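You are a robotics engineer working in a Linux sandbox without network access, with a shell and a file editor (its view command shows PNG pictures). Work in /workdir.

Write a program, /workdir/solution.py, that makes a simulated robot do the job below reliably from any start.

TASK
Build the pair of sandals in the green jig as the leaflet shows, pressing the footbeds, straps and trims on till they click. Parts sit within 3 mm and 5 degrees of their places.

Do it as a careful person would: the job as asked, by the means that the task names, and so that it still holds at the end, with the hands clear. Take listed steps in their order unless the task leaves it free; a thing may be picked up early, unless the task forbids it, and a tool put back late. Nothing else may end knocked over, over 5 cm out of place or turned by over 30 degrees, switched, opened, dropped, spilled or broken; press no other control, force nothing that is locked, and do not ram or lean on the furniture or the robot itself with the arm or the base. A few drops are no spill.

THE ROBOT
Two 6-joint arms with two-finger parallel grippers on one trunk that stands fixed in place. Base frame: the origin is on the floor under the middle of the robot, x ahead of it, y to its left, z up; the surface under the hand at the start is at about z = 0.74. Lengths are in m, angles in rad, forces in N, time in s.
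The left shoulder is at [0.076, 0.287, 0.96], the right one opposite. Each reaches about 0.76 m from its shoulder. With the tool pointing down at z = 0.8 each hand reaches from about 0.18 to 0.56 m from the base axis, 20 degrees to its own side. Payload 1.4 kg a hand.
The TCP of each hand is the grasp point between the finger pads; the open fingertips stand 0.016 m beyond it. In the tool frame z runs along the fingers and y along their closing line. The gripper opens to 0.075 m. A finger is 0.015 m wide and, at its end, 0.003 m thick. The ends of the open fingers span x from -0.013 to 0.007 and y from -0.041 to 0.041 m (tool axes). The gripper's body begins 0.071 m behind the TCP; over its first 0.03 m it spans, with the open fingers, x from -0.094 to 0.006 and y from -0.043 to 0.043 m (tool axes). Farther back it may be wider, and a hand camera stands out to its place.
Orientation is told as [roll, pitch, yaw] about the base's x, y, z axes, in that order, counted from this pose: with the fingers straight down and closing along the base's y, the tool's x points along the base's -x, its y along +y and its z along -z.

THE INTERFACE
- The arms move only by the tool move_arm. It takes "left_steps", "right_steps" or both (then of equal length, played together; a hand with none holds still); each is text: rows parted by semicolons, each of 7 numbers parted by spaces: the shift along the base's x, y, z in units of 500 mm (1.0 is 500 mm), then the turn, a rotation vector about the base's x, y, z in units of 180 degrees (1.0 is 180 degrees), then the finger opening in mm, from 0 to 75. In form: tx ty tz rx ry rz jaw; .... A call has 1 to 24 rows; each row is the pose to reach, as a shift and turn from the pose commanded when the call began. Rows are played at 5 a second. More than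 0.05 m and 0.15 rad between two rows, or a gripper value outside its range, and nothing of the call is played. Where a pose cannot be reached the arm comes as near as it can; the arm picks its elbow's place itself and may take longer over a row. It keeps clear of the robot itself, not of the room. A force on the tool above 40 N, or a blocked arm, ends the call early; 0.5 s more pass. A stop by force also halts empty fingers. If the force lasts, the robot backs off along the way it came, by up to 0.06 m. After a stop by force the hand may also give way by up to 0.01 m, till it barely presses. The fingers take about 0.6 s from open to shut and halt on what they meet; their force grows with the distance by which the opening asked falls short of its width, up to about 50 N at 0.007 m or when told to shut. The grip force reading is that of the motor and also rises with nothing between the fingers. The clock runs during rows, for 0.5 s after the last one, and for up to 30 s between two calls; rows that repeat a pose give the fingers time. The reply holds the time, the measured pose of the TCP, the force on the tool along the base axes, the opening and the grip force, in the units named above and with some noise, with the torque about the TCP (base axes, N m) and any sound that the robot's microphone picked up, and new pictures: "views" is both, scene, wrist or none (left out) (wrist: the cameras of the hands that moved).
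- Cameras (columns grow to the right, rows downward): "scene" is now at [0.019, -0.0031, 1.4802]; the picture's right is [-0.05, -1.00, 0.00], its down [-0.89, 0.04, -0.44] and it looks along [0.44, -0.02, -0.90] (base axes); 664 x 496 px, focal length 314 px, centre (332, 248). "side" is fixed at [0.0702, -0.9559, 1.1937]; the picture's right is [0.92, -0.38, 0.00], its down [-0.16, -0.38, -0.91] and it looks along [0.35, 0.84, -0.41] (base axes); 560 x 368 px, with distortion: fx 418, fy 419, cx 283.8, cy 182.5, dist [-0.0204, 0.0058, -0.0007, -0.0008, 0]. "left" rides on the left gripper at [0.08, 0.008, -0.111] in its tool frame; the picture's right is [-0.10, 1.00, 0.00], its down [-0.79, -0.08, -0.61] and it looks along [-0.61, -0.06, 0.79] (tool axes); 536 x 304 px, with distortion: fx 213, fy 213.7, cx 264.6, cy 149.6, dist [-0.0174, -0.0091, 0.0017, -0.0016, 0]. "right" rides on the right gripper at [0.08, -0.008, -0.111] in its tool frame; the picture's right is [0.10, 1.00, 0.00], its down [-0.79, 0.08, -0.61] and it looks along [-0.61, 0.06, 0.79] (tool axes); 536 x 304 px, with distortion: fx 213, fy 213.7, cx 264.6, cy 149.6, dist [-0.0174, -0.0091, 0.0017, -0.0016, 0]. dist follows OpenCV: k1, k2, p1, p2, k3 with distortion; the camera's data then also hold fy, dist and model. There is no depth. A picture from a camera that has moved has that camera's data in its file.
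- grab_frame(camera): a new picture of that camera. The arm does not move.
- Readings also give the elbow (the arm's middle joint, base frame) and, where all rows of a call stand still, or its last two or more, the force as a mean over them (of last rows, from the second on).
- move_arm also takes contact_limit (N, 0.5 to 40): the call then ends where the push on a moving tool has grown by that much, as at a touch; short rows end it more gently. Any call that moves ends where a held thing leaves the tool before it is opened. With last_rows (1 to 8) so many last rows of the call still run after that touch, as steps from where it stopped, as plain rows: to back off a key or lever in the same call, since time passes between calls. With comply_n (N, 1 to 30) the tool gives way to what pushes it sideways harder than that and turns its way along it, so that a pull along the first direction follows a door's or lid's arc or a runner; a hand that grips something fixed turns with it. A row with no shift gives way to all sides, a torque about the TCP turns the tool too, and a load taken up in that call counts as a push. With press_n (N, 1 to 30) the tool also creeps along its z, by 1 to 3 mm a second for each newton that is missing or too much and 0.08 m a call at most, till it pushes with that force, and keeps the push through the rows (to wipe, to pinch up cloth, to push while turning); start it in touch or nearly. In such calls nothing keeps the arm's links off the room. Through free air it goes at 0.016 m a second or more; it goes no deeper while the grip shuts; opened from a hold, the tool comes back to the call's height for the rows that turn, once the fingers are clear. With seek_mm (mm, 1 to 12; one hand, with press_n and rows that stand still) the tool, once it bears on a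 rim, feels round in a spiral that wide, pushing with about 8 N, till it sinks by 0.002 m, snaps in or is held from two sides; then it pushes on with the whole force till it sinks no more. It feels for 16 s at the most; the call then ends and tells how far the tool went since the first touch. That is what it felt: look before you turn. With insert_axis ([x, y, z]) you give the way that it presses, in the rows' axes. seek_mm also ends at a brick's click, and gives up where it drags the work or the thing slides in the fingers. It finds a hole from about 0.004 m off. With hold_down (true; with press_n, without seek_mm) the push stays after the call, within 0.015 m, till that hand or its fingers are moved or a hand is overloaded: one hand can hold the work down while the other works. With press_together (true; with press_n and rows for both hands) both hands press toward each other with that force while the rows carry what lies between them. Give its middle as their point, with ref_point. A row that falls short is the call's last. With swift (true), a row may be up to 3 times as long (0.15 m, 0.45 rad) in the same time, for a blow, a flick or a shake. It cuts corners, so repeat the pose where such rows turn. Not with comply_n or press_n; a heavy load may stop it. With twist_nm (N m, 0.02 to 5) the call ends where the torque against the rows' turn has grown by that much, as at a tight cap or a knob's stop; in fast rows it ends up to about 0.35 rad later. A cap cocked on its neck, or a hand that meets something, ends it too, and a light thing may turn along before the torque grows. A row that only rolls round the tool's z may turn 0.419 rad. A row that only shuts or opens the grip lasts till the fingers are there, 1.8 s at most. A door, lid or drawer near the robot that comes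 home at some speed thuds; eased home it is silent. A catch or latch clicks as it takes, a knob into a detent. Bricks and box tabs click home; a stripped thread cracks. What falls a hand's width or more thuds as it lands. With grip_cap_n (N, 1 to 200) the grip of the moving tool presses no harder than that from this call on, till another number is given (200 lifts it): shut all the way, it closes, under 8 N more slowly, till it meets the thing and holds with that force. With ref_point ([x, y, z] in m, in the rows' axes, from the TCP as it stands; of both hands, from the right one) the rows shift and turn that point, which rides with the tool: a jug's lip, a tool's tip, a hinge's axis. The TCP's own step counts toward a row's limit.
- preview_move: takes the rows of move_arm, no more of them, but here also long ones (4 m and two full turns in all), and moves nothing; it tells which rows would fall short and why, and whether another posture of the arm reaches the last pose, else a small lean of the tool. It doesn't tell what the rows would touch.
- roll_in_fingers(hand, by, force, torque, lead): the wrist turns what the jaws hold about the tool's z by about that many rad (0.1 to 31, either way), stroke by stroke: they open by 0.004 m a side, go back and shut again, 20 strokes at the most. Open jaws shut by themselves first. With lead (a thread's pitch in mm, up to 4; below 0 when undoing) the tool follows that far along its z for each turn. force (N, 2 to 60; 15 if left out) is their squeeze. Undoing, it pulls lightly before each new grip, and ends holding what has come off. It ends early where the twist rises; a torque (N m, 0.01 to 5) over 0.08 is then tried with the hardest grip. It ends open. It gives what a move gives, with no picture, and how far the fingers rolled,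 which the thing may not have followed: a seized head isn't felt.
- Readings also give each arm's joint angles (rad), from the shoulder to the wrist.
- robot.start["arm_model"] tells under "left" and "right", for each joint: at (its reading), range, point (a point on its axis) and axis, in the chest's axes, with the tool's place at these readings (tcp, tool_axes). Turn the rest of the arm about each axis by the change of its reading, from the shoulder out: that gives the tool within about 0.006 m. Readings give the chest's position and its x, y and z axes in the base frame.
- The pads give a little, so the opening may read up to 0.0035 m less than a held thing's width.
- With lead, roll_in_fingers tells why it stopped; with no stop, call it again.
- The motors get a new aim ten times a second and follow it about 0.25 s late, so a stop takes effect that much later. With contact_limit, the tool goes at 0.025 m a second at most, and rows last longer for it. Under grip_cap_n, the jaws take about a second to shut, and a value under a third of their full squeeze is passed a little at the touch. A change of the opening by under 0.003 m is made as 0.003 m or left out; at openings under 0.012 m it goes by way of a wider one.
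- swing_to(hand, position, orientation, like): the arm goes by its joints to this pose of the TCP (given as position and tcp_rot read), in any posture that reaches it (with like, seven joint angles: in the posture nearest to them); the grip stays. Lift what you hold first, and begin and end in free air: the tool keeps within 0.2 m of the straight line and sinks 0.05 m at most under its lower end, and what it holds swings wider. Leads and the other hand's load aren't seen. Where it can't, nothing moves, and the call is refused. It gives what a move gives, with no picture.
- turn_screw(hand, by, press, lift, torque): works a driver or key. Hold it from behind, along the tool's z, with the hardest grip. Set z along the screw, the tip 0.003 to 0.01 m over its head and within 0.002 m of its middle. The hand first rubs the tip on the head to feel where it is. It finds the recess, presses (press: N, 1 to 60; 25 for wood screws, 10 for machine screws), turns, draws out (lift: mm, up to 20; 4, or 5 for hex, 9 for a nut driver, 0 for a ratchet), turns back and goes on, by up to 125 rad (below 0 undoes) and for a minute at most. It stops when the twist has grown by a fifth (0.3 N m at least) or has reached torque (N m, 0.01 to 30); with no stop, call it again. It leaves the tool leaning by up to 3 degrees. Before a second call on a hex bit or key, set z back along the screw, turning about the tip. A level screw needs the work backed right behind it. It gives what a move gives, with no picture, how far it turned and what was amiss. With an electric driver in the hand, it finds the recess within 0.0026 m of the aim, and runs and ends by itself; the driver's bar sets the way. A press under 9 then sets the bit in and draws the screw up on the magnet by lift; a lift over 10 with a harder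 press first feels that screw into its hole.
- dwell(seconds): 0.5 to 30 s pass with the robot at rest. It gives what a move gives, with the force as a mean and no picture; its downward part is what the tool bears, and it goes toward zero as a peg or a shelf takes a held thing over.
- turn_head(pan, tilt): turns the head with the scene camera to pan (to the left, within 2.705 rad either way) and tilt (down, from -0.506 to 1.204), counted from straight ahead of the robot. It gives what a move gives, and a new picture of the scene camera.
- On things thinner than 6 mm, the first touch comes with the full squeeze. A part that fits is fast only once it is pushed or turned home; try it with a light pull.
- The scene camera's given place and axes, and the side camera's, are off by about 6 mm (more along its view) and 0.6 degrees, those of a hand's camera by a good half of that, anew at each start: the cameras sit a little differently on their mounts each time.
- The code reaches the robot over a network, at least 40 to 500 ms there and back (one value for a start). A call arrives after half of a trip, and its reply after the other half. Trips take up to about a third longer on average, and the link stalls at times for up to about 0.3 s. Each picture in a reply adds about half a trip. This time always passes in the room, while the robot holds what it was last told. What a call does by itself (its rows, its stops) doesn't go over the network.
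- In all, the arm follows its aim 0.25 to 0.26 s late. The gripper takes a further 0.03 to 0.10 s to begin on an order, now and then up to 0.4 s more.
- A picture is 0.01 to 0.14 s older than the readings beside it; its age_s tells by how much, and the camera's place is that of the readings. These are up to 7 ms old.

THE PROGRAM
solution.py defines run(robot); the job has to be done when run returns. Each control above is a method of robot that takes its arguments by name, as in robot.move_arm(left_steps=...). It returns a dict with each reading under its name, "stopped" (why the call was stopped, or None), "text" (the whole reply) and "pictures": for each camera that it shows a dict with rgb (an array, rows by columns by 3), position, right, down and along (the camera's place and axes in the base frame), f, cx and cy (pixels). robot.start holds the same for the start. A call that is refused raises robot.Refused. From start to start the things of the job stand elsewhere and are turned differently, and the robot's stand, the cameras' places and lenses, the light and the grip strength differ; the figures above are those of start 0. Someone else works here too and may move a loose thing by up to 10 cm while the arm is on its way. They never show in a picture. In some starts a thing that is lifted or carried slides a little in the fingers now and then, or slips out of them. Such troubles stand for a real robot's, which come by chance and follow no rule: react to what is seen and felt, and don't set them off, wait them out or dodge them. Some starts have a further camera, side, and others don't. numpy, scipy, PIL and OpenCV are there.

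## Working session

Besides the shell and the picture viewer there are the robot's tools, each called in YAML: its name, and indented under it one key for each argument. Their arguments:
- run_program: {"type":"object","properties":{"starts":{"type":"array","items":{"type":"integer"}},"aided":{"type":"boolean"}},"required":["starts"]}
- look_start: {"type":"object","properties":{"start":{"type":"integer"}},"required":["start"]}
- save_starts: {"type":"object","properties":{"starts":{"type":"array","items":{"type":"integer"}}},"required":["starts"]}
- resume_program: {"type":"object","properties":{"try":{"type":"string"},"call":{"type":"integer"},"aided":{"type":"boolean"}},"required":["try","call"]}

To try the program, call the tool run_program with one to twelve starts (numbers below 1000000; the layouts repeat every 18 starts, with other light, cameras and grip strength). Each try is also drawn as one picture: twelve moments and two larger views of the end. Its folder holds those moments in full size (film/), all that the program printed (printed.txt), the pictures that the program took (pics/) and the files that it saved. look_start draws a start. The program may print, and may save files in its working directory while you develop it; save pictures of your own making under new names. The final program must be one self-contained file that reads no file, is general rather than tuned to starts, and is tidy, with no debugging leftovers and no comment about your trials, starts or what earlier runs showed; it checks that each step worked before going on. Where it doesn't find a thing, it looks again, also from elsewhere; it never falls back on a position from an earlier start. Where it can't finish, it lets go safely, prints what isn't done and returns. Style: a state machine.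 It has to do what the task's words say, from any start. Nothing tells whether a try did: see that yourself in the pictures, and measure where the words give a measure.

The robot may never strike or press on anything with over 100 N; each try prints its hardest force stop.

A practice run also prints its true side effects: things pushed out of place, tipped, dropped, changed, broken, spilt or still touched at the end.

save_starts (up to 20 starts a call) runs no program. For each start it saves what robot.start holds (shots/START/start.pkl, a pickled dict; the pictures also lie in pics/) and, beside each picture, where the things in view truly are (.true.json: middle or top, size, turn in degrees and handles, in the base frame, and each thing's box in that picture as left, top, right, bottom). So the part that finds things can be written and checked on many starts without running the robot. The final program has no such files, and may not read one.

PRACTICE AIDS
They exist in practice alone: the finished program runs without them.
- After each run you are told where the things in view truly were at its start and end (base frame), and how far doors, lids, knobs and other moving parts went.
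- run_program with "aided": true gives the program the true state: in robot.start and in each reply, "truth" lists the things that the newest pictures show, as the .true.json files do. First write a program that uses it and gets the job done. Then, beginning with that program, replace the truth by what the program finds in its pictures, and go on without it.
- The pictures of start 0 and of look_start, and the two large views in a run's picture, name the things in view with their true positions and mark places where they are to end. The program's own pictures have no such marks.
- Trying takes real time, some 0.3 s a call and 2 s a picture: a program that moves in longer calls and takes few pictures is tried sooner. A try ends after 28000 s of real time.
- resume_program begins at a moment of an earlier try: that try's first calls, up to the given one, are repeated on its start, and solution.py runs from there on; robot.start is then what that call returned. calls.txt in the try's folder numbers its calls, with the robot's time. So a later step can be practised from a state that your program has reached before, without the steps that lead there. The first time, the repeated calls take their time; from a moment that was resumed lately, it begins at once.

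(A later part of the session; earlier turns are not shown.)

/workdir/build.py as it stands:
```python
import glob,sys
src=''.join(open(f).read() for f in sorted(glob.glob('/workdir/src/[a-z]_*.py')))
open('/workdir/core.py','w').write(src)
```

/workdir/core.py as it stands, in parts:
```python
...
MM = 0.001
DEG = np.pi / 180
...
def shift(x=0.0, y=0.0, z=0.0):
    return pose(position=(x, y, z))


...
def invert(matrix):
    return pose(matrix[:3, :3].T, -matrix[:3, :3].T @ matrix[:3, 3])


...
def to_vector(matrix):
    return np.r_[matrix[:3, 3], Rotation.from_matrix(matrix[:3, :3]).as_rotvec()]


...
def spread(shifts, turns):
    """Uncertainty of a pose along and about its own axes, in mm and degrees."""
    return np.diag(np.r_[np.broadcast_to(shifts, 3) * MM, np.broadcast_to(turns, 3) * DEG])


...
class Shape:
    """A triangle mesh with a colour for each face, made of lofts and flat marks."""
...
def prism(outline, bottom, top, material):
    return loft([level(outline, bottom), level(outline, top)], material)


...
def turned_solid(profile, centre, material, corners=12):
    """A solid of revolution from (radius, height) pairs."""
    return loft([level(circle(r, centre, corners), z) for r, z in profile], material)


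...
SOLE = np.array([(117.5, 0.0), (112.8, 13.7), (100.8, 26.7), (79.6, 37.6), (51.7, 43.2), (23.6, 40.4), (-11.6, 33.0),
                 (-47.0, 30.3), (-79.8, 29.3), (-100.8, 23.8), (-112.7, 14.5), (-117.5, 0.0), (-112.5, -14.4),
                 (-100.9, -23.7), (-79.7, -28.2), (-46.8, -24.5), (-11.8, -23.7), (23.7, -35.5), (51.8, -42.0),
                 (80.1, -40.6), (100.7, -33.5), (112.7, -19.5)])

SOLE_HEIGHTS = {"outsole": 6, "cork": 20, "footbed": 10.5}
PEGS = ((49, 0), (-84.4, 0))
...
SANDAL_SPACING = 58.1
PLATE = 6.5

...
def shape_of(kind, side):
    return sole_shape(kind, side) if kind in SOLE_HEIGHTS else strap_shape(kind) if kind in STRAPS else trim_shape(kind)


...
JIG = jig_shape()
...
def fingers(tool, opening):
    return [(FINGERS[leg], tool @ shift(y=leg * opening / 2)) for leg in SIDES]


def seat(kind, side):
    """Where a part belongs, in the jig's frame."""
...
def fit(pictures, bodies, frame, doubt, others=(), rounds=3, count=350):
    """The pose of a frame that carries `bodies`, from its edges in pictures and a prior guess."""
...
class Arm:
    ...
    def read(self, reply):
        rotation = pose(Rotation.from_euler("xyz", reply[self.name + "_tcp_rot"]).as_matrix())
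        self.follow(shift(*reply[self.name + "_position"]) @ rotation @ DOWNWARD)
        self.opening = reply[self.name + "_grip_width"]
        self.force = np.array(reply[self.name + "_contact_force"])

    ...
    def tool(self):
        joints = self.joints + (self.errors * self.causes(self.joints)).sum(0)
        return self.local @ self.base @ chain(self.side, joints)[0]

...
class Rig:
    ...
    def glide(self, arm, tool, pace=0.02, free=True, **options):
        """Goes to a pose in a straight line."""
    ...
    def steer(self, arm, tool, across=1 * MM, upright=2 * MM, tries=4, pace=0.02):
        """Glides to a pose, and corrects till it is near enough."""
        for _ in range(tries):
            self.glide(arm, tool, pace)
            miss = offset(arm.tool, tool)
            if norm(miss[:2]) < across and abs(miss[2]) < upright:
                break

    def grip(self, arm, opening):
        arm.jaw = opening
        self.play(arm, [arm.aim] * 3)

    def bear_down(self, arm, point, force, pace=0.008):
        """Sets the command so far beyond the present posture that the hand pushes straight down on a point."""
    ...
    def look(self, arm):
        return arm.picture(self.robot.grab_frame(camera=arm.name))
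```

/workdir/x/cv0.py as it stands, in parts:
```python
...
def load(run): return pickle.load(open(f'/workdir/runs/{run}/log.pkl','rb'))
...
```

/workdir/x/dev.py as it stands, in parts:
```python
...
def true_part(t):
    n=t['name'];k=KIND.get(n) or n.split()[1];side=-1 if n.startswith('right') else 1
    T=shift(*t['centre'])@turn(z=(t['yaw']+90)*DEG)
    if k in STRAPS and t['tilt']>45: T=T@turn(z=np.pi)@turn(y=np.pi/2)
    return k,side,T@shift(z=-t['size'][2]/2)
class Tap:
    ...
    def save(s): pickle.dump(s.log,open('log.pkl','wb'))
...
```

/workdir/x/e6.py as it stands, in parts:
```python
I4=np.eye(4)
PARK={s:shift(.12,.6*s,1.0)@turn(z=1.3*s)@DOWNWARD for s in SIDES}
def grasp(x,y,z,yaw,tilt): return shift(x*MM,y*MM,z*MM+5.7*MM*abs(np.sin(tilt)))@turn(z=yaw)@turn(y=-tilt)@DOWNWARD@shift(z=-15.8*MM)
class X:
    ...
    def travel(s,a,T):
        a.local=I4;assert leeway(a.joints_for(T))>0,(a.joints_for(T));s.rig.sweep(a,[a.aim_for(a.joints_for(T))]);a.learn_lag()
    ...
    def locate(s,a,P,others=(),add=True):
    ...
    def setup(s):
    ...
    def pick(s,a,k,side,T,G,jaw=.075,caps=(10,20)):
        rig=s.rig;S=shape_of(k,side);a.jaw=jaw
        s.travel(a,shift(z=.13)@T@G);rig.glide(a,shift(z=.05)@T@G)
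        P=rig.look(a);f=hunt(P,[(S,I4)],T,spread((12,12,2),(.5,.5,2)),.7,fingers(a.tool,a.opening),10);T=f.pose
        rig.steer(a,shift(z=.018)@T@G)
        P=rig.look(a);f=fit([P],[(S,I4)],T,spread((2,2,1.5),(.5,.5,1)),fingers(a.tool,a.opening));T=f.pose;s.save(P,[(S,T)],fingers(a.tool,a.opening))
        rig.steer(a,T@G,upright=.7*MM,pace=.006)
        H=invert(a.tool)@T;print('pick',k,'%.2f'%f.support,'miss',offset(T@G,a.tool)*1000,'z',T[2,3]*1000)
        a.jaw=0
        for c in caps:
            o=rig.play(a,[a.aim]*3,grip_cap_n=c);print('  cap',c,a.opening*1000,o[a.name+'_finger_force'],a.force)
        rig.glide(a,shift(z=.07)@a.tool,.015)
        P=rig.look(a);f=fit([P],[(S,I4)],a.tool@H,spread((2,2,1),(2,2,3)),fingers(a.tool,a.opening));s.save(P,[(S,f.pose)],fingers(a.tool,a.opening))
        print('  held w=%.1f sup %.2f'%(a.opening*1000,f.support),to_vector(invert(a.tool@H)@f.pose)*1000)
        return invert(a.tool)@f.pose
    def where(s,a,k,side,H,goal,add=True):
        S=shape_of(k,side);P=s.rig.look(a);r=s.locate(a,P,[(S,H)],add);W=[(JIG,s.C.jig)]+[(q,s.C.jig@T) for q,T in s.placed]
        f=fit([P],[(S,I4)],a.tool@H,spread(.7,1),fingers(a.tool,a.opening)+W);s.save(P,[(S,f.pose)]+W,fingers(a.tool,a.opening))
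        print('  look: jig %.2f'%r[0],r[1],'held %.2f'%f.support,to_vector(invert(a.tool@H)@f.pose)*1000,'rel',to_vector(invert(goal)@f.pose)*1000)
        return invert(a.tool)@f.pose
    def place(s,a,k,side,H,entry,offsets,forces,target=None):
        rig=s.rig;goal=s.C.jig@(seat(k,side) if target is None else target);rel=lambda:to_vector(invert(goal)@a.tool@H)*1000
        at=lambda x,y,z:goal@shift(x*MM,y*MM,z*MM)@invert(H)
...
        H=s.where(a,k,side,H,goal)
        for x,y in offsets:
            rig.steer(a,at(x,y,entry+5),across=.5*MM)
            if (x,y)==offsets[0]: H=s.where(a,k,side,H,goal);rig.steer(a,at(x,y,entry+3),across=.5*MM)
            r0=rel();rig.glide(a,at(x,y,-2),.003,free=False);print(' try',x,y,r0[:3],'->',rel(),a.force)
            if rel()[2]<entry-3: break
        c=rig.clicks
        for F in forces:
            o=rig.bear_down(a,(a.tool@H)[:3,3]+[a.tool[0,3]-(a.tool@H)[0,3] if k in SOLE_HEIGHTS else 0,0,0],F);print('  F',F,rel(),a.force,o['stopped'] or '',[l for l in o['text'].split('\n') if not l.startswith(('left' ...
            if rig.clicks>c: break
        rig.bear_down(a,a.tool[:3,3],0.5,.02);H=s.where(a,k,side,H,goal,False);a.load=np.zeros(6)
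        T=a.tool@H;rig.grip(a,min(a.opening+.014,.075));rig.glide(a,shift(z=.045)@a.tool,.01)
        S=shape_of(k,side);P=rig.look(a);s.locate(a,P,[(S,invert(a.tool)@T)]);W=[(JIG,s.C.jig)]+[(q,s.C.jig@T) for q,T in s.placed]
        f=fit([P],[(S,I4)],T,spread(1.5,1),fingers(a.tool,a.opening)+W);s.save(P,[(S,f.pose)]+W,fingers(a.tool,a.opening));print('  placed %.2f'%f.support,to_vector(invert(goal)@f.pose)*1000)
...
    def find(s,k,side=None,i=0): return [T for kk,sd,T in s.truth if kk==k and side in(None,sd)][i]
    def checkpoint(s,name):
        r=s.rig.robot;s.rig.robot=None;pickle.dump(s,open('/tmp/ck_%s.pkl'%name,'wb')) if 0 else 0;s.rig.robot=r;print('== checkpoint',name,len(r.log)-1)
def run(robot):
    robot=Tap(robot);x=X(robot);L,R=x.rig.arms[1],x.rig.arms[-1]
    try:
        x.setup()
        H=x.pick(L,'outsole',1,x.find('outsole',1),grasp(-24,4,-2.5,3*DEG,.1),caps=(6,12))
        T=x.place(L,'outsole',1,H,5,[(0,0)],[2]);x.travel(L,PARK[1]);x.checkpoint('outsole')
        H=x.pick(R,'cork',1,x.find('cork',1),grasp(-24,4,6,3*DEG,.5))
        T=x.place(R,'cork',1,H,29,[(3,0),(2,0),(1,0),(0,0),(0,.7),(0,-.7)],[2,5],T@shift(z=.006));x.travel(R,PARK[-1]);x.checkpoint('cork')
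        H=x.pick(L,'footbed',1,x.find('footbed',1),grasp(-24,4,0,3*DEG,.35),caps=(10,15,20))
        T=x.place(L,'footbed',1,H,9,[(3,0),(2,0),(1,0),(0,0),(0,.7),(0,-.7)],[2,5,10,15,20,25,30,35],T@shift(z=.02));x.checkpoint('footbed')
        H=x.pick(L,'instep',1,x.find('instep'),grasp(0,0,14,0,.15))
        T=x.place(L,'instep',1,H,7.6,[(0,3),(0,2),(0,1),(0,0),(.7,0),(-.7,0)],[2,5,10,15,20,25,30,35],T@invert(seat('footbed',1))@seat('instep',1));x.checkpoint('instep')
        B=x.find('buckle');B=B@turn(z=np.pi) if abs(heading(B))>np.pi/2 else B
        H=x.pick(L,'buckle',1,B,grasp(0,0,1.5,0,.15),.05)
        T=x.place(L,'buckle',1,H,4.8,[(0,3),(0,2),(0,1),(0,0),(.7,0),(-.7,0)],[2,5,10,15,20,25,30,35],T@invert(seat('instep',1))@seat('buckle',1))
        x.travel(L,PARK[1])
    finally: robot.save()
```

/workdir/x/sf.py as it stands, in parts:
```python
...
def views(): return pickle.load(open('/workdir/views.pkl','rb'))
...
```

run_program:
  starts: [3]
  aided: true

```text
start 3: the program crashed; ended at 276 s after 187 calls; force stops 0; side effects: none; picture: runs/012_start3/film.png
truly, at the start (base frame, m): left outsole middle [0.447, 0.193, 0.757], turned -79.0 degrees; left cork platform middle [0.468, -0.3, 0.75], turned -90.0 degrees; right outsole middle [0.457, -0.181, 0.757], turned -88.0 degrees; right cork platform middle [0.52, 0.337, 0.75], turned -86.0 degrees; left footbed middle [0.567, 0.485, 0.745], turned -76.0 degrees; toe strap middle [0.269, 0.359, 0.752], turned -57.0 degrees; leather flower middle [0.353, 0.355, 0.745], turned 125.0 degrees; instep strap middle [0.295, 0.244, 0.769], turned -90.0 degrees; dress buckle middle [0.251, 0.257, 0.744], turned 88.0 degrees; ankle strap middle [0.262, 0.515, 0.751], turned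 -52.0 degrees; dome stud middle [0.278, 0.043, 0.746], turned -61.0 degrees; right footbed middle [0.567, -0.418, 0.745], turned -97.0 degrees; toe strap middle [0.269, -0.173, 0.752], turned -64.0 degrees; leather flower middle [0.313, -0.363, 0.745], turned 131.0 degrees; instep strap middle [0.375, -0.522, 0.753], turned 178.0 degrees; dress buckle middle [0.267, 0.148, 0.744], turned -23.0 degrees
truly, at the end (base frame, m): left outsole middle [0.451, 0.079, 0.765], turned -91.0 degrees; left cork platform middle [0.451, 0.123, 0.766], turned -86.0 degrees; right outsole middle [0.457, -0.181, 0.757], turned -88.0 degrees; right cork platform middle [0.52, 0.337, 0.75], turned -86.0 degrees; left footbed middle [0.446, 0.198, 0.745], turned -76.0 degrees; toe strap middle [0.269, 0.359, 0.752], turned -57.0 degrees; leather flower middle [0.353, 0.355, 0.745], turned 125.0 degrees; instep strap middle [0.468, 0.105, 0.793], turned -92.0 degrees; dress buckle middle [0.251, 0.257, 0.744], turned 88.0 degrees; ankle strap middle [0.262, 0.515, 0.751], turned -52.0 degrees; dome stud middle [0.278, 0.043, 0.746], turned -61.0 degrees; right footbed middle [0.567, -0.418, 0.745], turned -97.0 degrees; toe strap middle [0.269, -0.173, 0.752], turned -64.0 degrees; leather flower middle [0.313, -0.363, 0.745], turned 131.0 degrees; instep strap middle [0.375, -0.522, 0.753], turned 178.0 degrees; dress buckle middle [0.267, 0.148, 0.744], turned -23.0 degrees
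.1]
  cap 20 62.0 21.5 [ 0.8 -0.5  1.5]
  held w=62.0 sup 0.57 [ 0.5  0.4  1.2  1.5 -1.7 -3.7]
  look: jig 0.57 [ 0.7 -0.5  0.6 -4.8 -1.8  0.8] held 0.41 [-0.2 -0.   0.1  0.2 -3.3  2.1] rel [ 0.6 -2.  21.1 -9.8 -5.9  4.4]
  look: jig 0.56 [-0.4 -1.4  0.5 -6.6 -0.4 -1.8] held 0.38 [ 0.  -0.   0.1 -4.7 -3.6  3.1] rel [ -1.1  -1.6  12.8 -15.1  -3.8  -0.9]
 try 0 3 [-0.6  0.1 13. ] -> [ 0.8  3.1  1.4 -5.  -1.3  1.3] [ 0.7 -1.3  4.1]
  F 2 [ 0.7  3.2  1.5 -5.2 -3.1  1.3] [ 2.2 -2.7  5. ]  []
  F 5 [ 0.7  3.6  1.3 -0.5 -4.   2.4] [-4.6  0.1  6. ]  []
  F 10 [ 0.5  4.3  0.4  6.2 -7.8  1. ] [-1.9 -2.4 11.1]  []
  F 15 [ -0.3   2.6  -2.7  18.5 -12.9  -5.5] [-2.5 -1.5 13.9]  []
  F 20 [-10.5  21.5 -35.1 100.4  31.1  -6.7] [-3.5  0.3 11.3]  []
  F 25 [-11.3  26.  -37.5 125.8  33.3  -6. ] [-1.1 -2.  26.4]  []
  F 30 [-13.4  28.3 -40.9 152.9  33.  -10.6] [-2.3 -3.2 30. ]  []
  F 35 [-18.4  33.5 -32.1 196.8  35.4 -18.4] [0.8 0.  1.9] stopped in row 3 (left hand): the arm was blocked (hand on something outside); the commanded pose is now the measured one ['stops so far: 1', 'stopped in row 3 (left hand): the arm was blocked (hand on something outside); the commanded pose is now the measured one']
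  look: jig 0.42 None held 0.11 [ 0.1 -0.2  0.1  4.4  3.3 -1.3] rel [-14.9  32.7 -38.4 200.2  32.8 -13.8]
  placed 0.19 [-12.6  33.5 -36.1 196.4  53.9 -17.4]
  truth [([0.468, 0.105, 0.793], [0.756, 0.83]), ([0.375, -0.522, 0.753], [0.74, 0.766])]
== checkpoint instep 171
pick buckle 0.46 miss [  4.6  -2.3  11.5  -7.5 -15.5   1.9] z 738.3663040330541
  cap 10 0.0 32.6 [-0.8  0.3  0.1]
  cap 20 0.0 32.3 [-0.6  0.  -0.3]
  held w=0.0 sup 0.00 [ 0.   0.   0.  -0.   0.1  0.1]
Traceback (most recent call last):
  File "solution.py", line 1007, in run
    T=x.place(L,'buckle',1,H,4.8,[(0,3),(0,2),(0,1),(0,0),(.7,0),(-.7,0)],[2,5,10,15,20,25,30,35],T@invert(seat('instep',1))@seat('buckle',1))
  File "solution.py", line 974, in place
    s.travel(a,at(0,0,65));rig.steer(a,at(0,0,entry+12))
    ~~~~~~~~^^^^^^^^^^^^^^
  File "solution.py", line 922, in travel
    a.local=I4;assert leeway(a.joints_for(T))>0,(a.joints_for(T));s.rig.sweep(a,[a.aim_for(a.joints_for(T))]);a.learn_lag()
                      ^^^^^^^^^^^^^^^^^^^^^^^^^
AssertionError: [-0.5  1.2 -1.3  1.7  0.2 -0.4]
```

```bash
cd /workdir; head -48 runs/012_start3/printed.txt | cut -c1-230
```

```text
jig 0.7431829801429328 [448.6  27.5 746.5   0.    0.   -5.6]
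left (np.float64(0.8869298022088205), array([ 0. , -0.3, -0.1,  0.1, -3. ,  2.5]))
right (np.float64(0.898872316290766), array([-0.1, -0.1, -0. , -4.5, -0.2, -0. ]))
pick outsole 0.93 miss [-0.6  0.1 -0.   1.4  2.   2.3] z 742.2552657387596
  cap 6 37.8 7.4 [-1.3  0.5  0.9]
  cap 12 35.5 9.1 [-1.   0.8  0.5]
  held w=35.5 sup 0.20 [-2.6 -3.2  0.4 -1.6 26.  93.7]
  look: jig 0.89 [-0.6 -0.8 -0.4  3.   1.3 -1.6] held 0.30 [-0.3  0.3  0.   1.3 -1.7  0.7] rel [-1.8 -1.1 15.5  5.8  1.6 -0.4]
  look: jig 0.83 [ 0.1  0.3  0.3 -1.2 -0.4  2.1] held 0.27 [-0.2 -0.3 -0.1 -0.2 -4.4  1.3] rel [ 0.2  0.4 11.1 -2.3 -9.2  3.6]
 try 0 0 [0.3 0.2 7.9] -> [ 0.1  0.3  7.  -2.7 -2.3 -1.9] [-0.2 -0.6  5.1]
  F 2 [-0.6  0.7  7.4 -3.8 -4.7 -3.4] [-2.9  0.8  1.8]  []
  look: jig 0.83 [-0.2 -0.3 -0.2 -1.3  0.8  1.1] held 0.28 [-0.   0.1  0.   1.8 -4.8  0.5] rel [ -0.6   0.1   7.5  -4.6 -12.1  -1.6]
  placed 0.91 [ -0.4   1.    4.2  -4.7  -0.9 -17.8]
  truth [([0.451, 0.079, 0.765], [0.748, 0.783]), ([0.457, -0.181, 0.757], [0.74, 0.775])]
== checkpoint outsole 58
pick cork 0.77 miss [ 0.3  0.7 -0.6  3.6 -1.8  1. ] z 738.0137479532457
  cap 10 56.2 11.8 [ 0.8 -0.3 -1.1]
  cap 20 56.2 16.8 [-0.9 -0.2  0.1]
  held w=56.2 sup 0.77 [ 1.2  0.7  0.5  0.3 -1.4 -0.4]
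  look: jig 0.92 [-1.6  0.8 -0.6 -2.7  0.9 -1.1] held 0.87 [-0.1  0.   0.1  3.5  0.8 -0.3] rel [-2.8  1.2 39.4 -0.1  2.3  0.2]
  look: jig 0.91 [-1.2  0.3 -0.5 -1.3  1.  -0.7] held 0.88 [-0.   0.   0.  -0.1  0.  -0.1] rel [ 2.4 -0.9 34.1  2.7  2.8 -4.1]
 try 3 0 [ 3.  -0.4 31.2] -> [  5.3  -1.2  24.4  -4.9 -17.7  -5. ] [-3.5 -1.5 11.4]
  F 2 [  5.7  -1.6  26.4  -4.3 -21.9  -5.3] [0.9 0.5 0.8]  []
  F 5 [  5.9  -1.4  26.7  -0.2 -26.1  -4.5] [1.2 2.  3.5]  []
  look: jig 0.87 [-1.2  1.1 -0.5 -1.4  0.3  0.8] held 0.88 [-0.4 -0.1 -0.4 -0.7 25.3 -1. ] rel [ 3.9 -0.1 25.4 -0.4 -1.2 -2.3]
  placed 0.91 [ 3.9 -0.3 25.7  0.4 -0.6 -4.1]
  truth [([0.455, 0.078, 0.793], [0.783, 0.803]), ([0.52, 0.337, 0.75], [0.74, 0.76])]
== checkpoint cork 91
pick footbed 0.88 miss [-0.1 -0.8  0.5 -0.8  2.7  0.3] z 738.0377525247287
  cap 10 56.2 10.4 [-1.1 -0.9  0.8]
  cap 15 56.2 10.4 [-1.7  0.5  0.6]
  cap 20 56.2 16.0 [-1.8 -0.2  0.7]
  held w=56.2 sup 0.86 [-0.1 -0.7 -0.2  0.4  1.2 -3.3]
  look: jig 0.92 [-0.5  0.2 -0.3 -2.2  0.5  0.6] held 0.87 [-0.3  0.   0.2 -1.3  3.8  0.1] rel [-1.3  0.8 19.7 -2.1  6.5  3.3]
  look: jig 0.90 [-0.6 -0.3 -0.  -1.8 -1.  -1. ] held 0.86 [ 0.  -0.   0.   0.2  0.1 -0. ] rel [ 2.3 -1.  15.2 -0.9 -1.2 -6.3]
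 try 3 0 [ 2.2  1.  11.2] -> [ 4.1  0.4 -0.  -0.5 -1.5  3.8] [ 0.7 -1.8  1. ]
  F 2 [-0.1  3.1 -0.2  8.  16.   5.5] [-1.6  2.   0.1]  []
  F 5 [ 1.   2.6 -2.   5.3 13.8  5.1] [ 2.6 -3.   2.8]  []
  F 10 [ 1.   2.4 -1.7  4.7 14.5  5.5] [-0.3 -1.  10.4]  []
  F 15 [ 1.   1.5 -1.2 -0.6 13.9  4.1] [ 0.5 -0.4 15.3]  []
  F 20 [ 0.   1.5 -1.2 -0.5 15.7  5.7] [-1.   1.2 19.5]  []
  F 25 [-0.8  2.4 -1.7 -2.4 20.5 13.8] [-2.1  0.6 22.7]  []
  F 30 [-3.5  4.  -7.6  1.6 29.9 21.1] [-0.3 -1.4 25.9]  []
  F 35 [ -6.5   3.8 -15.6  -2.   42.2  25.7] [-1.  -0.4 31.1]  []
  look: jig 0.71 [ 0.4  0.4  0.4 -2.4 -0.2  2.6] held 0.30 [  0.3   0.6   0.1   2.4  11.3 -17.6] rel [ -2.1   2.5 -12.7  -8.3  45.8  11.9]
  placed 0.01 [ -2.2   2.2 -12.7  -7.8  46.6  13.9]
  truth [([0.445, 0.138, 0.768], [0.729, 0.808]), ([0.567, -0.418, 0.745], [0.74, 0.751])]
== checkpoint footbed 129
```

View /workdir/runs/012_start3/film.png

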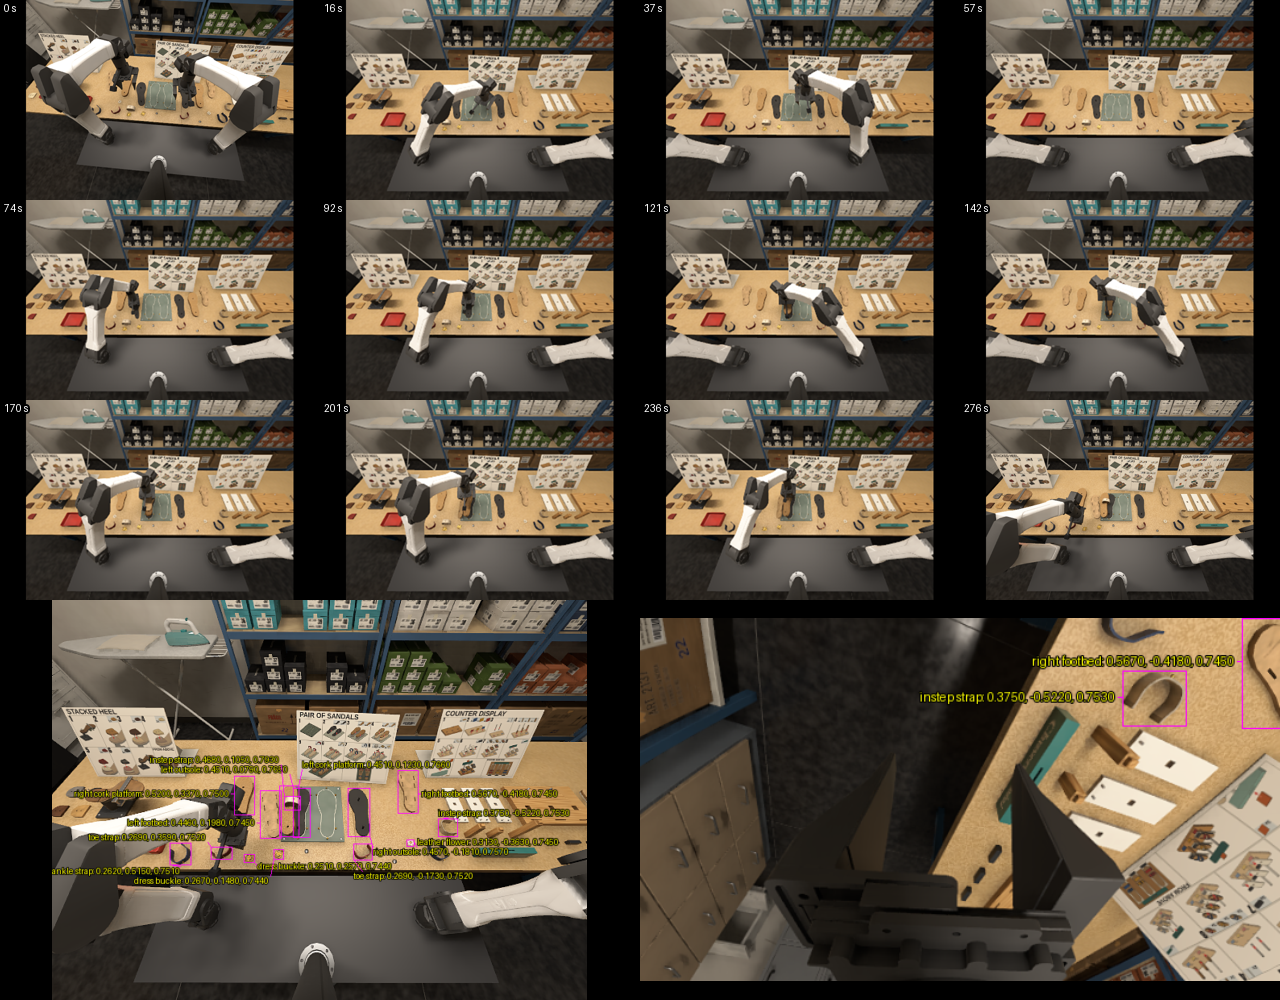

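```bash
cd /workdir; python3 - <<'E'
import pickle,cv2,numpy as np
L=pickle.load(open('runs/012_start3/log.pkl','rb'))
ims=[]
for i,l in enumerate(L[:60]):
    if l['n']=='grab_frame' and i>27:
        ims.append(cv2.resize(cv2.rotate(np.asarray(l['o']['pictures']['left']['rgb']),cv2.ROTATE_180)[30:,100:436],None,fx=2,fy=2,interpolation=cv2.INTER_CUBIC));print(i,[(t['centre'],t['yaw'],t['tilt']) for t in l['o']['truth'] if t['name']=='left outsole'])
g=lambda im:(255*(im/255.)**.6).astype(np.uint8)
cv2.imwrite('v/a.png',g(np.vstack([np.hstack(ims[1:3]),np.hstack([ims[4],ims[6]])]))[...,::-1])
E
```

```text
31 [([0.447, 0.193, 0.757], -79.0, 0)]
34 [([0.447, 0.193, 0.757], -79.0, 0)]
40 [([0.447, 0.194, 0.825], -79.0, 0)]
44 [([0.451, 0.08, 0.776], -96.0, 1)]
46 [([0.454, 0.081, 0.772], -96.0, 2)]
53 [([0.453, 0.081, 0.768], -96.0, 1)]
56 [([0.451, 0.079, 0.765], -91.0, 0)]
```

View /workdir/v/a.png

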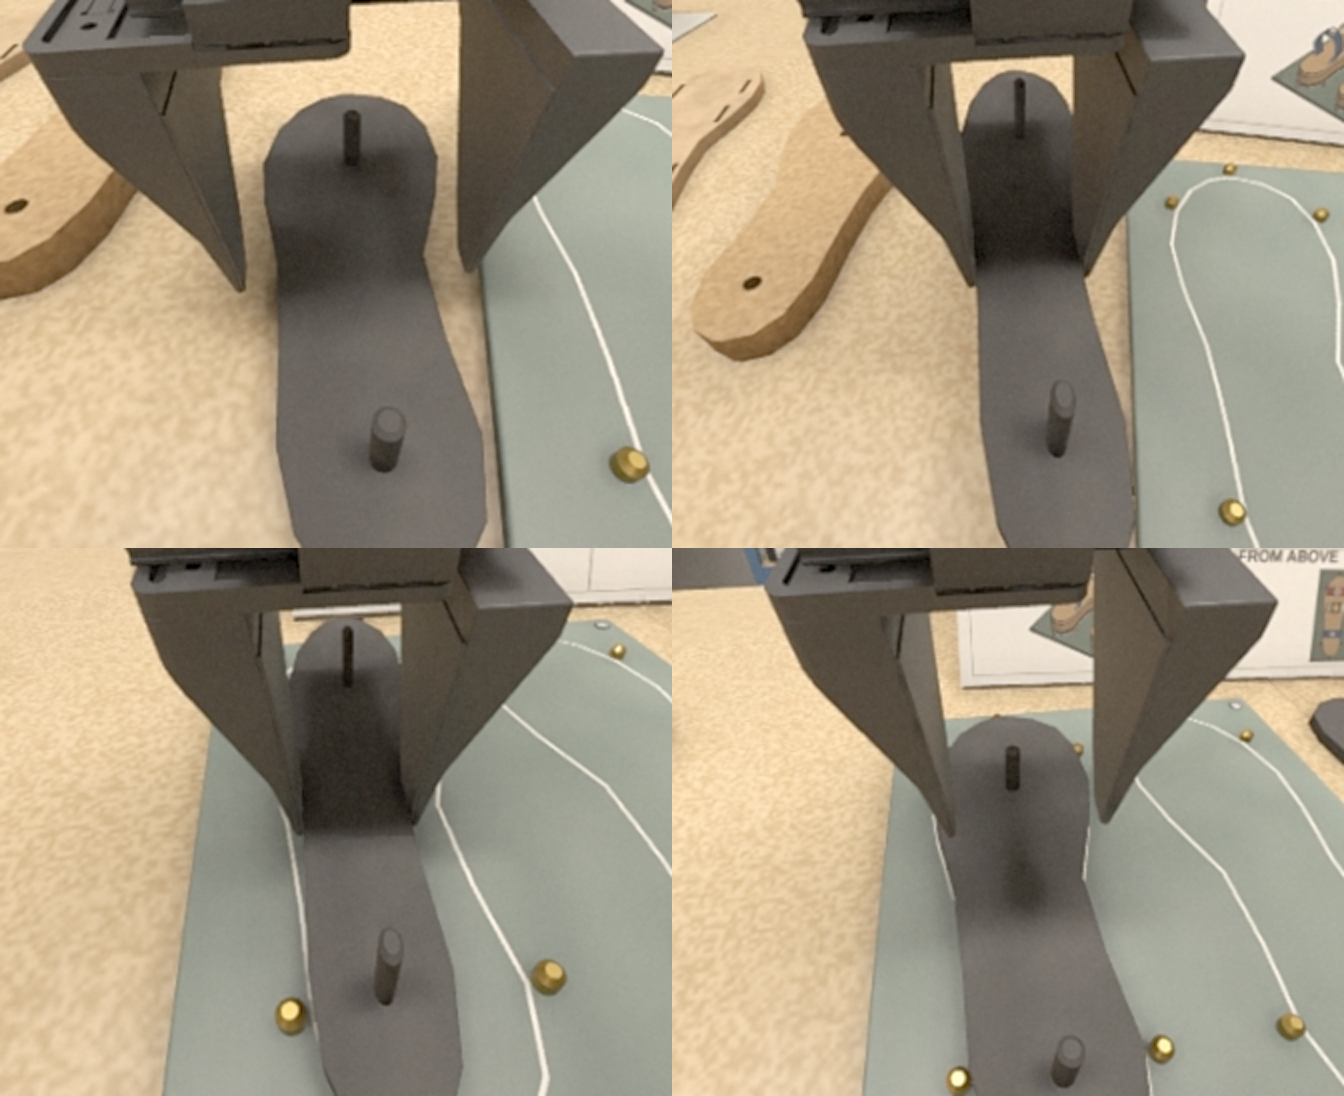

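```bash
cd /workdir; cat x/sf.py | head -70
```

```text
import sys;sys.path.insert(0,'/workdir');sys.path.insert(0,'/workdir/x')
import pickle,time
import cv0
from cv0 import wr,tile,load
from core import *
np.set_printoptions(precision=3,suppress=True,linewidth=170)
def pic(c):
    return Picture(dict(rgb=c.rgb,f=c.f[0],fy=c.f[1],cx=c.c[0],cy=c.c[1],dist=c.k,right=c.T[:3,0],down=c.T[:3,1],along=c.T[:3,2],position=c.T[:3,3]))
def draw(P,bodies,r=75,z=3,others=(),centre=None,count=900):
    c=Contour(P,bodies,others,count)
    u=centre if centre is not None else (c.pixels.min(0)+c.pixels.max(0))/2 if len(c.pixels) else P.centre
    rx,ry=(r,r) if np.isscalar(r) else r
    M=np.array([[-z,0,rx*z+u[0]*z],[0,-z,ry*z+u[1]*z]],float)
    im=cv2.warpAffine(np.clip(P.rgb,0,255).astype(np.uint8),M,(int(2*rx*z),int(2*ry*z)),flags=cv2.INTER_CUBIC)
    if len(c.pixels):
      for p in c.pixels@M[:,:2].T+M[:,2]:
        x,y=np.rint(p).astype(int)
        if 0<=x<im.shape[1] and 0<=y<im.shape[0]: im[y,x]=(0,255,255)
    return im
def views(): return pickle.load(open('/workdir/views.pkl','rb'))
def shapefit(items,make,p0,sp,extra=None,iters=6,count=400,verbose=True):
    """items: dict(P,T,T0,D); make(p,item)->Shape; extra(p)->normalised residuals"""
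    p=np.array(p0,float);sp=np.array(sp,float);n=len(p)
    for it in range(iters):
        H=np.diag(1/sp**2);g=(np.array(p0)-p)/sp**2;cache={};back=[];rms=[]
        if extra:
            r=np.array(extra(p));J=np.stack([(np.array(extra(p+np.eye(n)[i]*.01))-r)/.01 for i in range(n)],1);H=H+J.T@J;g=g-J.T@r
        for I in items:
            k=I.get('key')
            if k not in cache:
                S=make(p,I);cache[k]=S,np.stack([(make(p+np.eye(n)[i]*.01,I).points-S.points)/.01 for i in range(n)],-1)
            S,dP=cache[k];P=I['P']
            e=fit([P],[(S,np.eye(4))],I['T'],I['D']*.15,rounds=1,count=count) ;I['T']=e.pose;I['sup']=e.support
            c=Contour(P,[(S,I['T'])],(),count)
            if len(c.local)<10: continue
            c.search(3);A=c.motion(I['T']);a,b=c.source[:,1].astype(int),c.source[:,2].astype(int);s=c.source[:,3][:,None,None]
            B=np.einsum('nk,nkp->np',A[:,:3],dP[a]*(1-s)+dP[b]*s)
            wd=max(.5,1.5-.25*it);cl=c.rating/(1+(c.found/wd)**2)**2;j=cl.argmax(1);i=np.arange(len(j));r=c.found[i,j];w=cl[i,j]*c.worth*min(c.pitch,5)/5/.4**2
            Di=np.linalg.inv(I['D']);x=Di@to_vector(invert(I['T0'])@I['T'])
            Haa=A.T@(A*w[:,None])+Di.T@Di;Hab=A.T@(B*w[:,None]);ga=A.T@(w*r)-Di.T@x
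            K=np.linalg.inv(Haa);H=H+B.T@(B*w[:,None])-Hab.T@K@Hab;g=g+B.T@(w*r)-Hab.T@K@ga;back.append((I,K,ga,Hab));rms.append(np.sqrt((w*r*r).sum()/w.sum()))
        d=np.linalg.solve(H,g);p=p+d
        for I,K,ga,Hab in back: I['T']=I['T']@from_vector(K@(ga-Hab@d))
        if verbose and (it==iters-1 or verbose>1): print(it,'rms %.3f sup %.2f'%(np.mean(rms),np.mean([I['sup'] for I in items])),np.round(p,2).tolist())
    if verbose: print('  sd',np.round(np.sqrt(np.diag(np.linalg.inv(H))),2).tolist())
    return p
import core
def colours(items,make):
    """observed colour / nearby bench, regressed on the faces' rise"""
    keep=dict(core.COLOURS);names=list(keep);sh=Shape.shades
    for i,n in enumerate(names): core.COLOURS[n]=((i+2,0,0),(0,0,0))
    Shape.shades=lambda s,T:np.c_[s.colours[:,0,0],s.normals@T[2,:3],np.zeros(len(s.normals))]
    acc={}
    for I in items:
        S=make(I);P=I['P'];px=P.project(apply(I['T'],S.points));lo=np.maximum(px.min(0)-22,0).astype(int);hi=np.minimum(px.max(0)+22,P.size-1).astype(int)
        U,Vv=np.meshgrid(np.arange(lo[0],hi[0]),np.arange(lo[1],hi[1]));K=np.array([[P.focal[0],0,P.centre[0]],[0,P.focal[1],P.centre[1]],[0,0,1]])
        n=cv2.undistortPoints(np.c_[U.ravel(),Vv.ravel()].astype(float)[:,None],K,P.lens)[:,0]
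        ne,co=cast(P.pose,[(S,I['T'])],np.c_[n,np.ones(len(n))]);co=co.reshape(*U.shape,3);m=(ne>0).reshape(U.shape);im=P.rgb[Vv,U]
        d=ndimage.distance_transform_edt(~m);ring=(d>3)&(d<10);b=np.median(im[ring],0)
        ring&=(np.abs(im/im.sum(-1,keepdims=True).clip(1)-b/b.sum()).max(-1)<.025)&(im.sum(-1)>.45*b.sum())
        B=np.stack([ndimage.gaussian_filter(im[...,c]*ring,8,truncate=8) for c in range(3)],-1)/(ndimage.gaussian_filter(ring*1.,8,truncate=8)[...,None]+1e-12)
        flat=(ndimage.maximum_filter(co[...,0],3)==ndimage.minimum_filter(co[...,0],3))&(ndimage.maximum_filter(co[...,1],3)-ndimage.minimum_filter(co[...,1],3)<.4)&m
        flat&=ndimage.distance_transform_edt(m)<25
        for i,nm in enumerate(names):
            for lab,sel in (('top',co[...,1]>.8),('mid',(co[...,1]>.35)&(co[...,1]<.65)),('wall',abs(co[...,1])<.25)):
                s=flat&(co[...,0]==i+2)&sel
                if s.sum()>2: acc.setdefault((nm,lab),[]).append(np.median(im[s]/B[s],0))
    core.COLOURS.update(keep);Shape.shades=sh
    for k,a in acc.items(): print('  ',k,len(a),np.round(np.median(a,0),2).tolist(),'sd',np.round(np.std(a,0),2).tolist())
```

```bash
cd /workdir; cat x/s7.py | head -40; python3 - <<'E'
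import sys;sys.path.insert(0,'x')
from sf import *
V=views();print(len(V),type(V[0]),V[0].keys() if hasattr(V[0],'keys') else [type(v) for v in V[0]])
E
```

```text
from sf import *
from lib0 import rpy
def fingers(p,jaw):
    sec=np.reshape(p,(-1,5));pcs=[]
    for s in (1,-1):
        pcs.append(loft([level(rectangle(b,f,s*(i+jaw/2),s*(o+jaw/2)),z) for z,i,o,b,f in sec],'gripper'))
    return Shape(pcs)
p0=np.ravel([(16,0,2.5,1.5,7),(11,0,4,-3,7),(-6,1,8.3,-14,7),(-50,4,22,-45,7),(-62,5,25,-50,7)])
sp=np.ravel([(.3,.3,1,2,2),(2,.5,1,3,2),(2,1,1,4,2),(2,1,2,6,2),(.1,1,2,6,2)])
def item(o,h):
    P=Picture(o['pictures'][h]);T=pose(rpy(*o[h+'_tcp_rot']),o[h+'_position'])
    P.block(apply(T,np.array(list(itertools.product((-94,8),(-75,75),(-55,-100))))*MM),2)
    F=reframe(invert(T)@P.pose)
    return dict(P=P,T=T,T0=T,D=F@spread(2.5,.3),key=round(o[h+'_grip_width']*1000,0),h=h,F=F)
items=[]
for s in range(18):
    o=pickle.load(open(f'/workdir/shots/{s}/start.pkl','rb'))
    items+=[item(o,h) for h in ('left','right')]
for e in load('007_start13'):
    if e['tag']=='jaw':
        for h in e['o']['pictures']:
            if e['o'][h+'_grip_width']>.01: items.append(item(e['o'],h))
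p=p0
for rep in range(3):
    for I in items:
        e=fit([I['P']],[(fingers(p,I['key']),np.eye(4))],I['T0'],I['D']);I['T']=e.pose;I['sup']=e.support
    good=[I for I in items if I['sup']>.4];print(len(good))
    p=shapefit(good,lambda p,I:fingers(p,I['key']),p,sp,verbose=rep==2,iters=4)
np.set_printoptions(precision=1)
X=np.array([np.linalg.inv(I['F'])@to_vector(invert(I['T0'])@I['T']) for I in items[:36] if I['sup']>.4])*1000
print('cam frame err mean',X.mean(0),'sd',X.std(0))
for I in items[36:]: print(I['h'],I['key'],'%.2f'%I['sup'],to_vector(invert(I['T0'])@I['T'])*1000)
colours(items[36:],lambda I:fingers(p,I['key']))
def br(I):
    I['P'].rgb=255*(I['P'].rgb/255)**.6;return draw(I['P'],[(fingers(p,I['key']),I['T'])],(150,60),2.4,centre=(268,165))
wr('a.png',tile([br(items[i]) for i in (0,3,10,15,36,39,41,45)],2))
267 <class 'dict'> dict_keys(['run', 'i', 'h', 'c', 'tag', 't', 'J', 'M'])
```

```bash
cd /workdir; sed -i 's/^PLATE = 6.5/PLATE = 8/; s/SOLE_HEIGHTS = {"outsole": 6,/SOLE_HEIGHTS = {"outsole": 10,/' src/d_parts.py
python3 - <<'E'
s=open('x/e6.py').read()
a=s.index("    def place(");b=s.index("    def find(")
s=s[:a]+'''    def place(s,a,k,side,H,entry,offsets,forces,target=None):
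        rig=s.rig;goal=s.C.jig@(seat(k,side) if target is None else target);rel=lambda:to_vector(invert(goal)@a.tool@H)*1000
        at=lambda x,y,z:goal@shift(x*MM,y*MM,z*MM)@invert(H)
        s.travel(a,at(0,0,55));rig.steer(a,at(0,0,entry+12))
        if k!='outsole': H=s.where(a,k,side,H,goal)
        for x,y in offsets:
            rig.steer(a,at(x,y,entry+5),across=.5*MM)
            if (x,y)==offsets[0] and k!='outsole': H=s.where(a,k,side,H,goal)
            rig.steer(a,at(x,y,entry+3),across=.5*MM)
            r0=rel();rig.glide(a,at(x,y,entry-9),.003,free=False);print(' try',x,y,r0[:3],'->',rel(),a.force)
            if rel()[2]<entry-4: break
        else: 
            if k in('cork',): raise Exception('not in')
        if rel()[2]>3 and k=='cork': rig.glide(a,at(x,y,-3),.003,free=False);print(' on',rel(),a.force)
        c=rig.clicks
        for F in forces:
            o=rig.bear_down(a,a.tool[:3,3],F);print('  F',F,rel(),a.force,o['stopped'] or '',[l for l in o['text'].split('\\n') if not l.startswith(('left','right','ch','head','clock'))])
            if rig.clicks>c or o['stopped']: break
        rig.bear_down(a,a.tool[:3,3],0.5,.02)
        if k!='outsole': H=s.where(a,k,side,H,goal,False)
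        a.load=np.zeros(6)
        T=a.tool@H;rig.grip(a,min(a.opening+(.014 if k!='outsole' else .04),.075));rig.glide(a,shift(z=.045)@a.tool,.01)
        S=shape_of(k,side);P=rig.look(a);s.locate(a,P,[(S,invert(a.tool)@T)]);W=[(JIG,s.C.jig)]+[(q,s.C.jig@T) for q,T in s.placed]
        f=fit([P],[(S,I4)],T,spread(1.5,1),fingers(a.tool,a.opening)+W);s.save(P,[(S,f.pose)]+W,fingers(a.tool,a.opening));print('  placed %.2f'%f.support,to_vector(invert(goal)@f.pose)*1000)
        print('  truth',[(t['centre'],t['foot_top_z']) for t in rig.robot.last['truth'] if true_part(t)[0]==k]);s.placed.append((S,invert(s.C.jig)@f.pose));rig.glide(a,shift(z=.03)@a.tool);return s.placed[-1][1]
'''+s[b:]
s=s.replace("        P=rig.look(a);f=fit([P],[(S,I4)],a.tool@H,spread((2,2,1),(2,2,3))","        if k=='outsole': S=Shape([(q*(1,a.opening/.056,1),t,m) for q,t,m in [prism(SOLE*(1,side),0,10,k)]+[turned_solid([(3.8,10),(3.8,33),(2.8,35)],p,k,8) for p in PEGS]]);H=H@shift(y=.004*side*(1-a.opening/.056))\n        P=rig.look(a);f=fit([P],[(S,I4)],a.tool@H,spread((2,2,1),(2,2,3))")
s=s[:s.index("def run(")]+'''def run(robot):
    robot=Tap(robot,REPLAY);x=X(robot);L,R=x.rig.arms[1],x.rig.arms[-1]
    try:
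        x.setup()
        H=x.pick(L,'outsole',1,x.find('outsole',1),grasp(-24,4,1,3*DEG,.1),caps=(3,))
        T=x.place(L,'outsole',1,H,5,[(0,0)],[]);x.travel(L,PARK[1]);x.checkpoint('outsole')
        H=x.pick(R,'cork',1,x.find('cork',1),grasp(-24,4,6,3*DEG,.5),caps=(15,))
        T=x.place(R,'cork',1,H,25,[(2.5,0),(2,0),(1.5,0),(1,0),(0,0),(0,.7),(0,-.7)],[2],T@shift(z=.010));x.travel(R,PARK[-1]);x.checkpoint('cork')
        H=x.pick(L,'footbed',1,x.find('footbed',1),grasp(-24,4,1,3*DEG,.35),caps=(30,))
        T=x.place(L,'footbed',1,H,6,[(2.5,0),(2,0),(1.5,0),(1,0),(0,0)],[2,5,10,15,20,25,30],T@shift(z=.02));x.checkpoint('footbed')
    finally: robot.save()
REPLAY=None
'''
open('x/e6.py','w').write(s)
E
python3 build.py; cat core.py x/dev.py x/e6.py > solution.py
```

```text
(no output)
```

run_program:
  starts: [3]
  aided: true

```text
start 3: the program ran to its end; ended at 203 s after 130 calls; force stops 0; side effects: none; picture: runs/013_start3/film.png
truly, at the start (base frame, m): left outsole middle [0.447, 0.193, 0.757], turned -79.0 degrees; left cork platform middle [0.468, -0.3, 0.75], turned -90.0 degrees; right outsole middle [0.457, -0.181, 0.757], turned -88.0 degrees; right cork platform middle [0.52, 0.337, 0.75], turned -86.0 degrees; left footbed middle [0.567, 0.485, 0.745], turned -76.0 degrees; toe strap middle [0.269, 0.359, 0.752], turned -57.0 degrees; leather flower middle [0.353, 0.355, 0.745], turned 125.0 degrees; instep strap middle [0.295, 0.244, 0.769], turned -90.0 degrees; dress buckle middle [0.251, 0.257, 0.744], turned 88.0 degrees; ankle strap middle [0.262, 0.515, 0.751], turned -52.0 degrees; dome stud middle [0.278, 0.043, 0.746], turned -61.0 degrees; right footbed middle [0.567, -0.418, 0.745], turned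 -97.0 degrees; toe strap middle [0.269, -0.173, 0.752], turned -64.0 degrees; leather flower middle [0.313, -0.363, 0.745], turned 131.0 degrees; instep strap middle [0.375, -0.522, 0.753], turned 178.0 degrees; dress buckle middle [0.267, 0.148, 0.744], turned -23.0 degrees
truly, at the end (base frame, m): left outsole middle [0.43, 0.187, 0.757], turned -80.0 degrees; left cork platform middle [0.449, 0.078, 0.758], turned -90.0 degrees; right outsole middle [0.457, -0.181, 0.757], turned -88.0 degrees; right cork platform middle [0.52, 0.337, 0.75], turned -86.0 degrees; left footbed middle [0.45, 0.077, 0.773], turned -91.0 degrees; toe strap middle [0.269, 0.359, 0.752], turned -57.0 degrees; leather flower middle [0.353, 0.355, 0.745], turned 125.0 degrees; instep strap middle [0.295, 0.244, 0.769], turned -90.0 degrees; dress buckle middle [0.251, 0.257, 0.744], turned 88.0 degrees; ankle strap middle [0.262, 0.515, 0.751], turned -52.0 degrees; dome stud middle [0.278, 0.043, 0.746], turned -61.0 degrees; right footbed middle [0.567, -0.418, 0.745], turned -97.0 degrees; toe strap middle [0.269, -0.173, 0.752], turned -64.0 degrees; leather flower middle [0.313, -0.363, 0.745], turned 131.0 degrees; instep strap middle [0.375, -0.522, 0.753], turned 178.0 degrees; dress buckle middle [0.267, 0.148, 0.744], turned -23.0 degrees
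39.5591630368929
  cap 3 44.900000000000006 2.8 [0.7 0.8 2. ]
  held w=20.7 sup 0.11 [ -0.7   2.3   0.1  -5.    1.7 -90.1]
 try 0 0 [-0.  -0.1  8.2] -> [ 0.3  0.1 -0.6 -2.  -2.  -0.5] [0.8 0.3 4.3]
  placed 0.42 [ -1.1   1.5  -0.7  -0.  -22.  -10.2]
  truth [([0.43, 0.187, 0.757], [0.74, 0.775]), ([0.457, -0.181, 0.757], [0.74, 0.775])]
== checkpoint outsole 56
pick cork 0.78 miss [ 0.2 -0.5 -0.6  1.1 -2.4 -2.3] z 739.6139042437194
  cap 15 56.2 15.9 [-0.3  1.   0.5]
  held w=56.2 sup 0.78 [ 0.9 -0.6  0.1 -4.4 -0.9 -1. ]
  look: jig 0.88 [-1.7  0.7 -0.9 -3.6  1.  -0.6] held 0.82 [-0.1  0.  -1.   1.9 39.2 -1.1] rel [-1.6  0.2 34.4 -3.4 39.4 -2. ]
  look: jig 0.85 [ 0.2 -0.1 -0.6 -1.9  0.8 -2.5] held 0.86 [-0.   0.  -0.1  0.2  0.4  0.1] rel [ 3.6 -0.7 27.7 -2.1  2.7  1.6]
 try 2.5 0 [ 1.6  0.1 28. ] -> [ 2.2  0.6 16.4  3.5 -4.1  2. ] [-4.  -4.6 -0.4]
 on [ 1.7  0.5 -1.4  0.9 -0.5  1.5] [-1.8 -4.4  0.2]
  F 2 [-0.  -1.7 -6.5 -7.9  2.5  0.9] [ 0.4 -0.6 -0.5]  []
  look: jig 0.67 [-0.2 -0.  -0.1  1.1 -1.3  0.9] held 0.84 [-0.2 -0.1 -0.4 -0.6 18.7 -1. ] rel [-0.7 -1.4 -8.5 -2.4 17.2  3.3]
  placed 0.91 [-0.9 -1.4 -8.4  2.5 17.   1.3]
  truth [([0.449, 0.078, 0.758], [0.748, 0.768]), ([0.52, 0.337, 0.75], [0.74, 0.76])]
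== checkpoint cork 93
pick footbed 0.84 miss [-0.4  0.7  0.2  1.   0.9 -0.4] z 741.0013919614161
  cap 30 55.800000000000004 25.6 [0.  0.3 0.7]
  held w=55.8 sup 0.86 [ -0.3   0.7  -0.5   6.2  -1.9 -13.4]
  look: jig 0.89 [-1.  -0.1 -0.5 -1.2  0.2 -1.6] held 0.85 [-0.3  0.   0.2 -3.1  3.   0.2] rel [-2.2 -0.2 18.7 -5.   3.7  1.6]
  look: jig 0.86 [-0.3 -0.  -0.2 -0.8 -1.1  1. ] held 0.87 [-0.  -0.   0.   0.5  0.1 -0.2] rel [ 3.8 -0.4 11.2  3.6  2.6  2.8]
 try 2.5 0 [2.2 0.3 8.7] -> [ 2.3  0.1 -0.  -2.  -1.8 -0.9] [-0.2  0.5  1. ]
  F 2 [ 2.1 -0.2  0.2 -2.9 -4.7 -0.9] [-3.2  3.1  3.4]  []
  F 5 [ 2.2 -0.2  0.6 -5.7 -7.5 -1.2] [-1.4  0.1  3.2]  []
  F 10 [  2.7   0.    0.9  -7.6 -13.6   0.2] [-2.8  0.1  8.5]  []
  F 15 [  3.3  -0.3   1.3  -7.7 -16.9  -1. ] [ 0.7 -0.4 14.5]  []
  F 20 [  2.9  -1.3   1.7  -7.8 -20.3  -3.5] [ 0.3 -0.1 19.1]  []
  F 25 [  0.4  -0.3   0.2  -3.  -14.8  -4.8] [-0.4  1.  23.7]  []
  F 30 [-1.5  1.4 -4.1  8.5 -8.5 -4.8] [-2.3  1.1 27.4]  []
  look: jig 0.78 [-0.3 -0.1  0.6  0.1 -2.5  1.7] held 0.88 [-0.1 -0.1  0.  -8.4 27.3  0.8] rel [ 1.6 -0.  -0.  -3.7  6.5 -0.4]
  placed 0.88 [ 1.1  0.2  0.4 -8.8  6.9 -0.2]
  truth [([0.45, 0.077, 0.773], [0.768, 0.779]), ([0.567, -0.418, 0.745], [0.74, 0.751])]
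== checkpoint footbed 130
```

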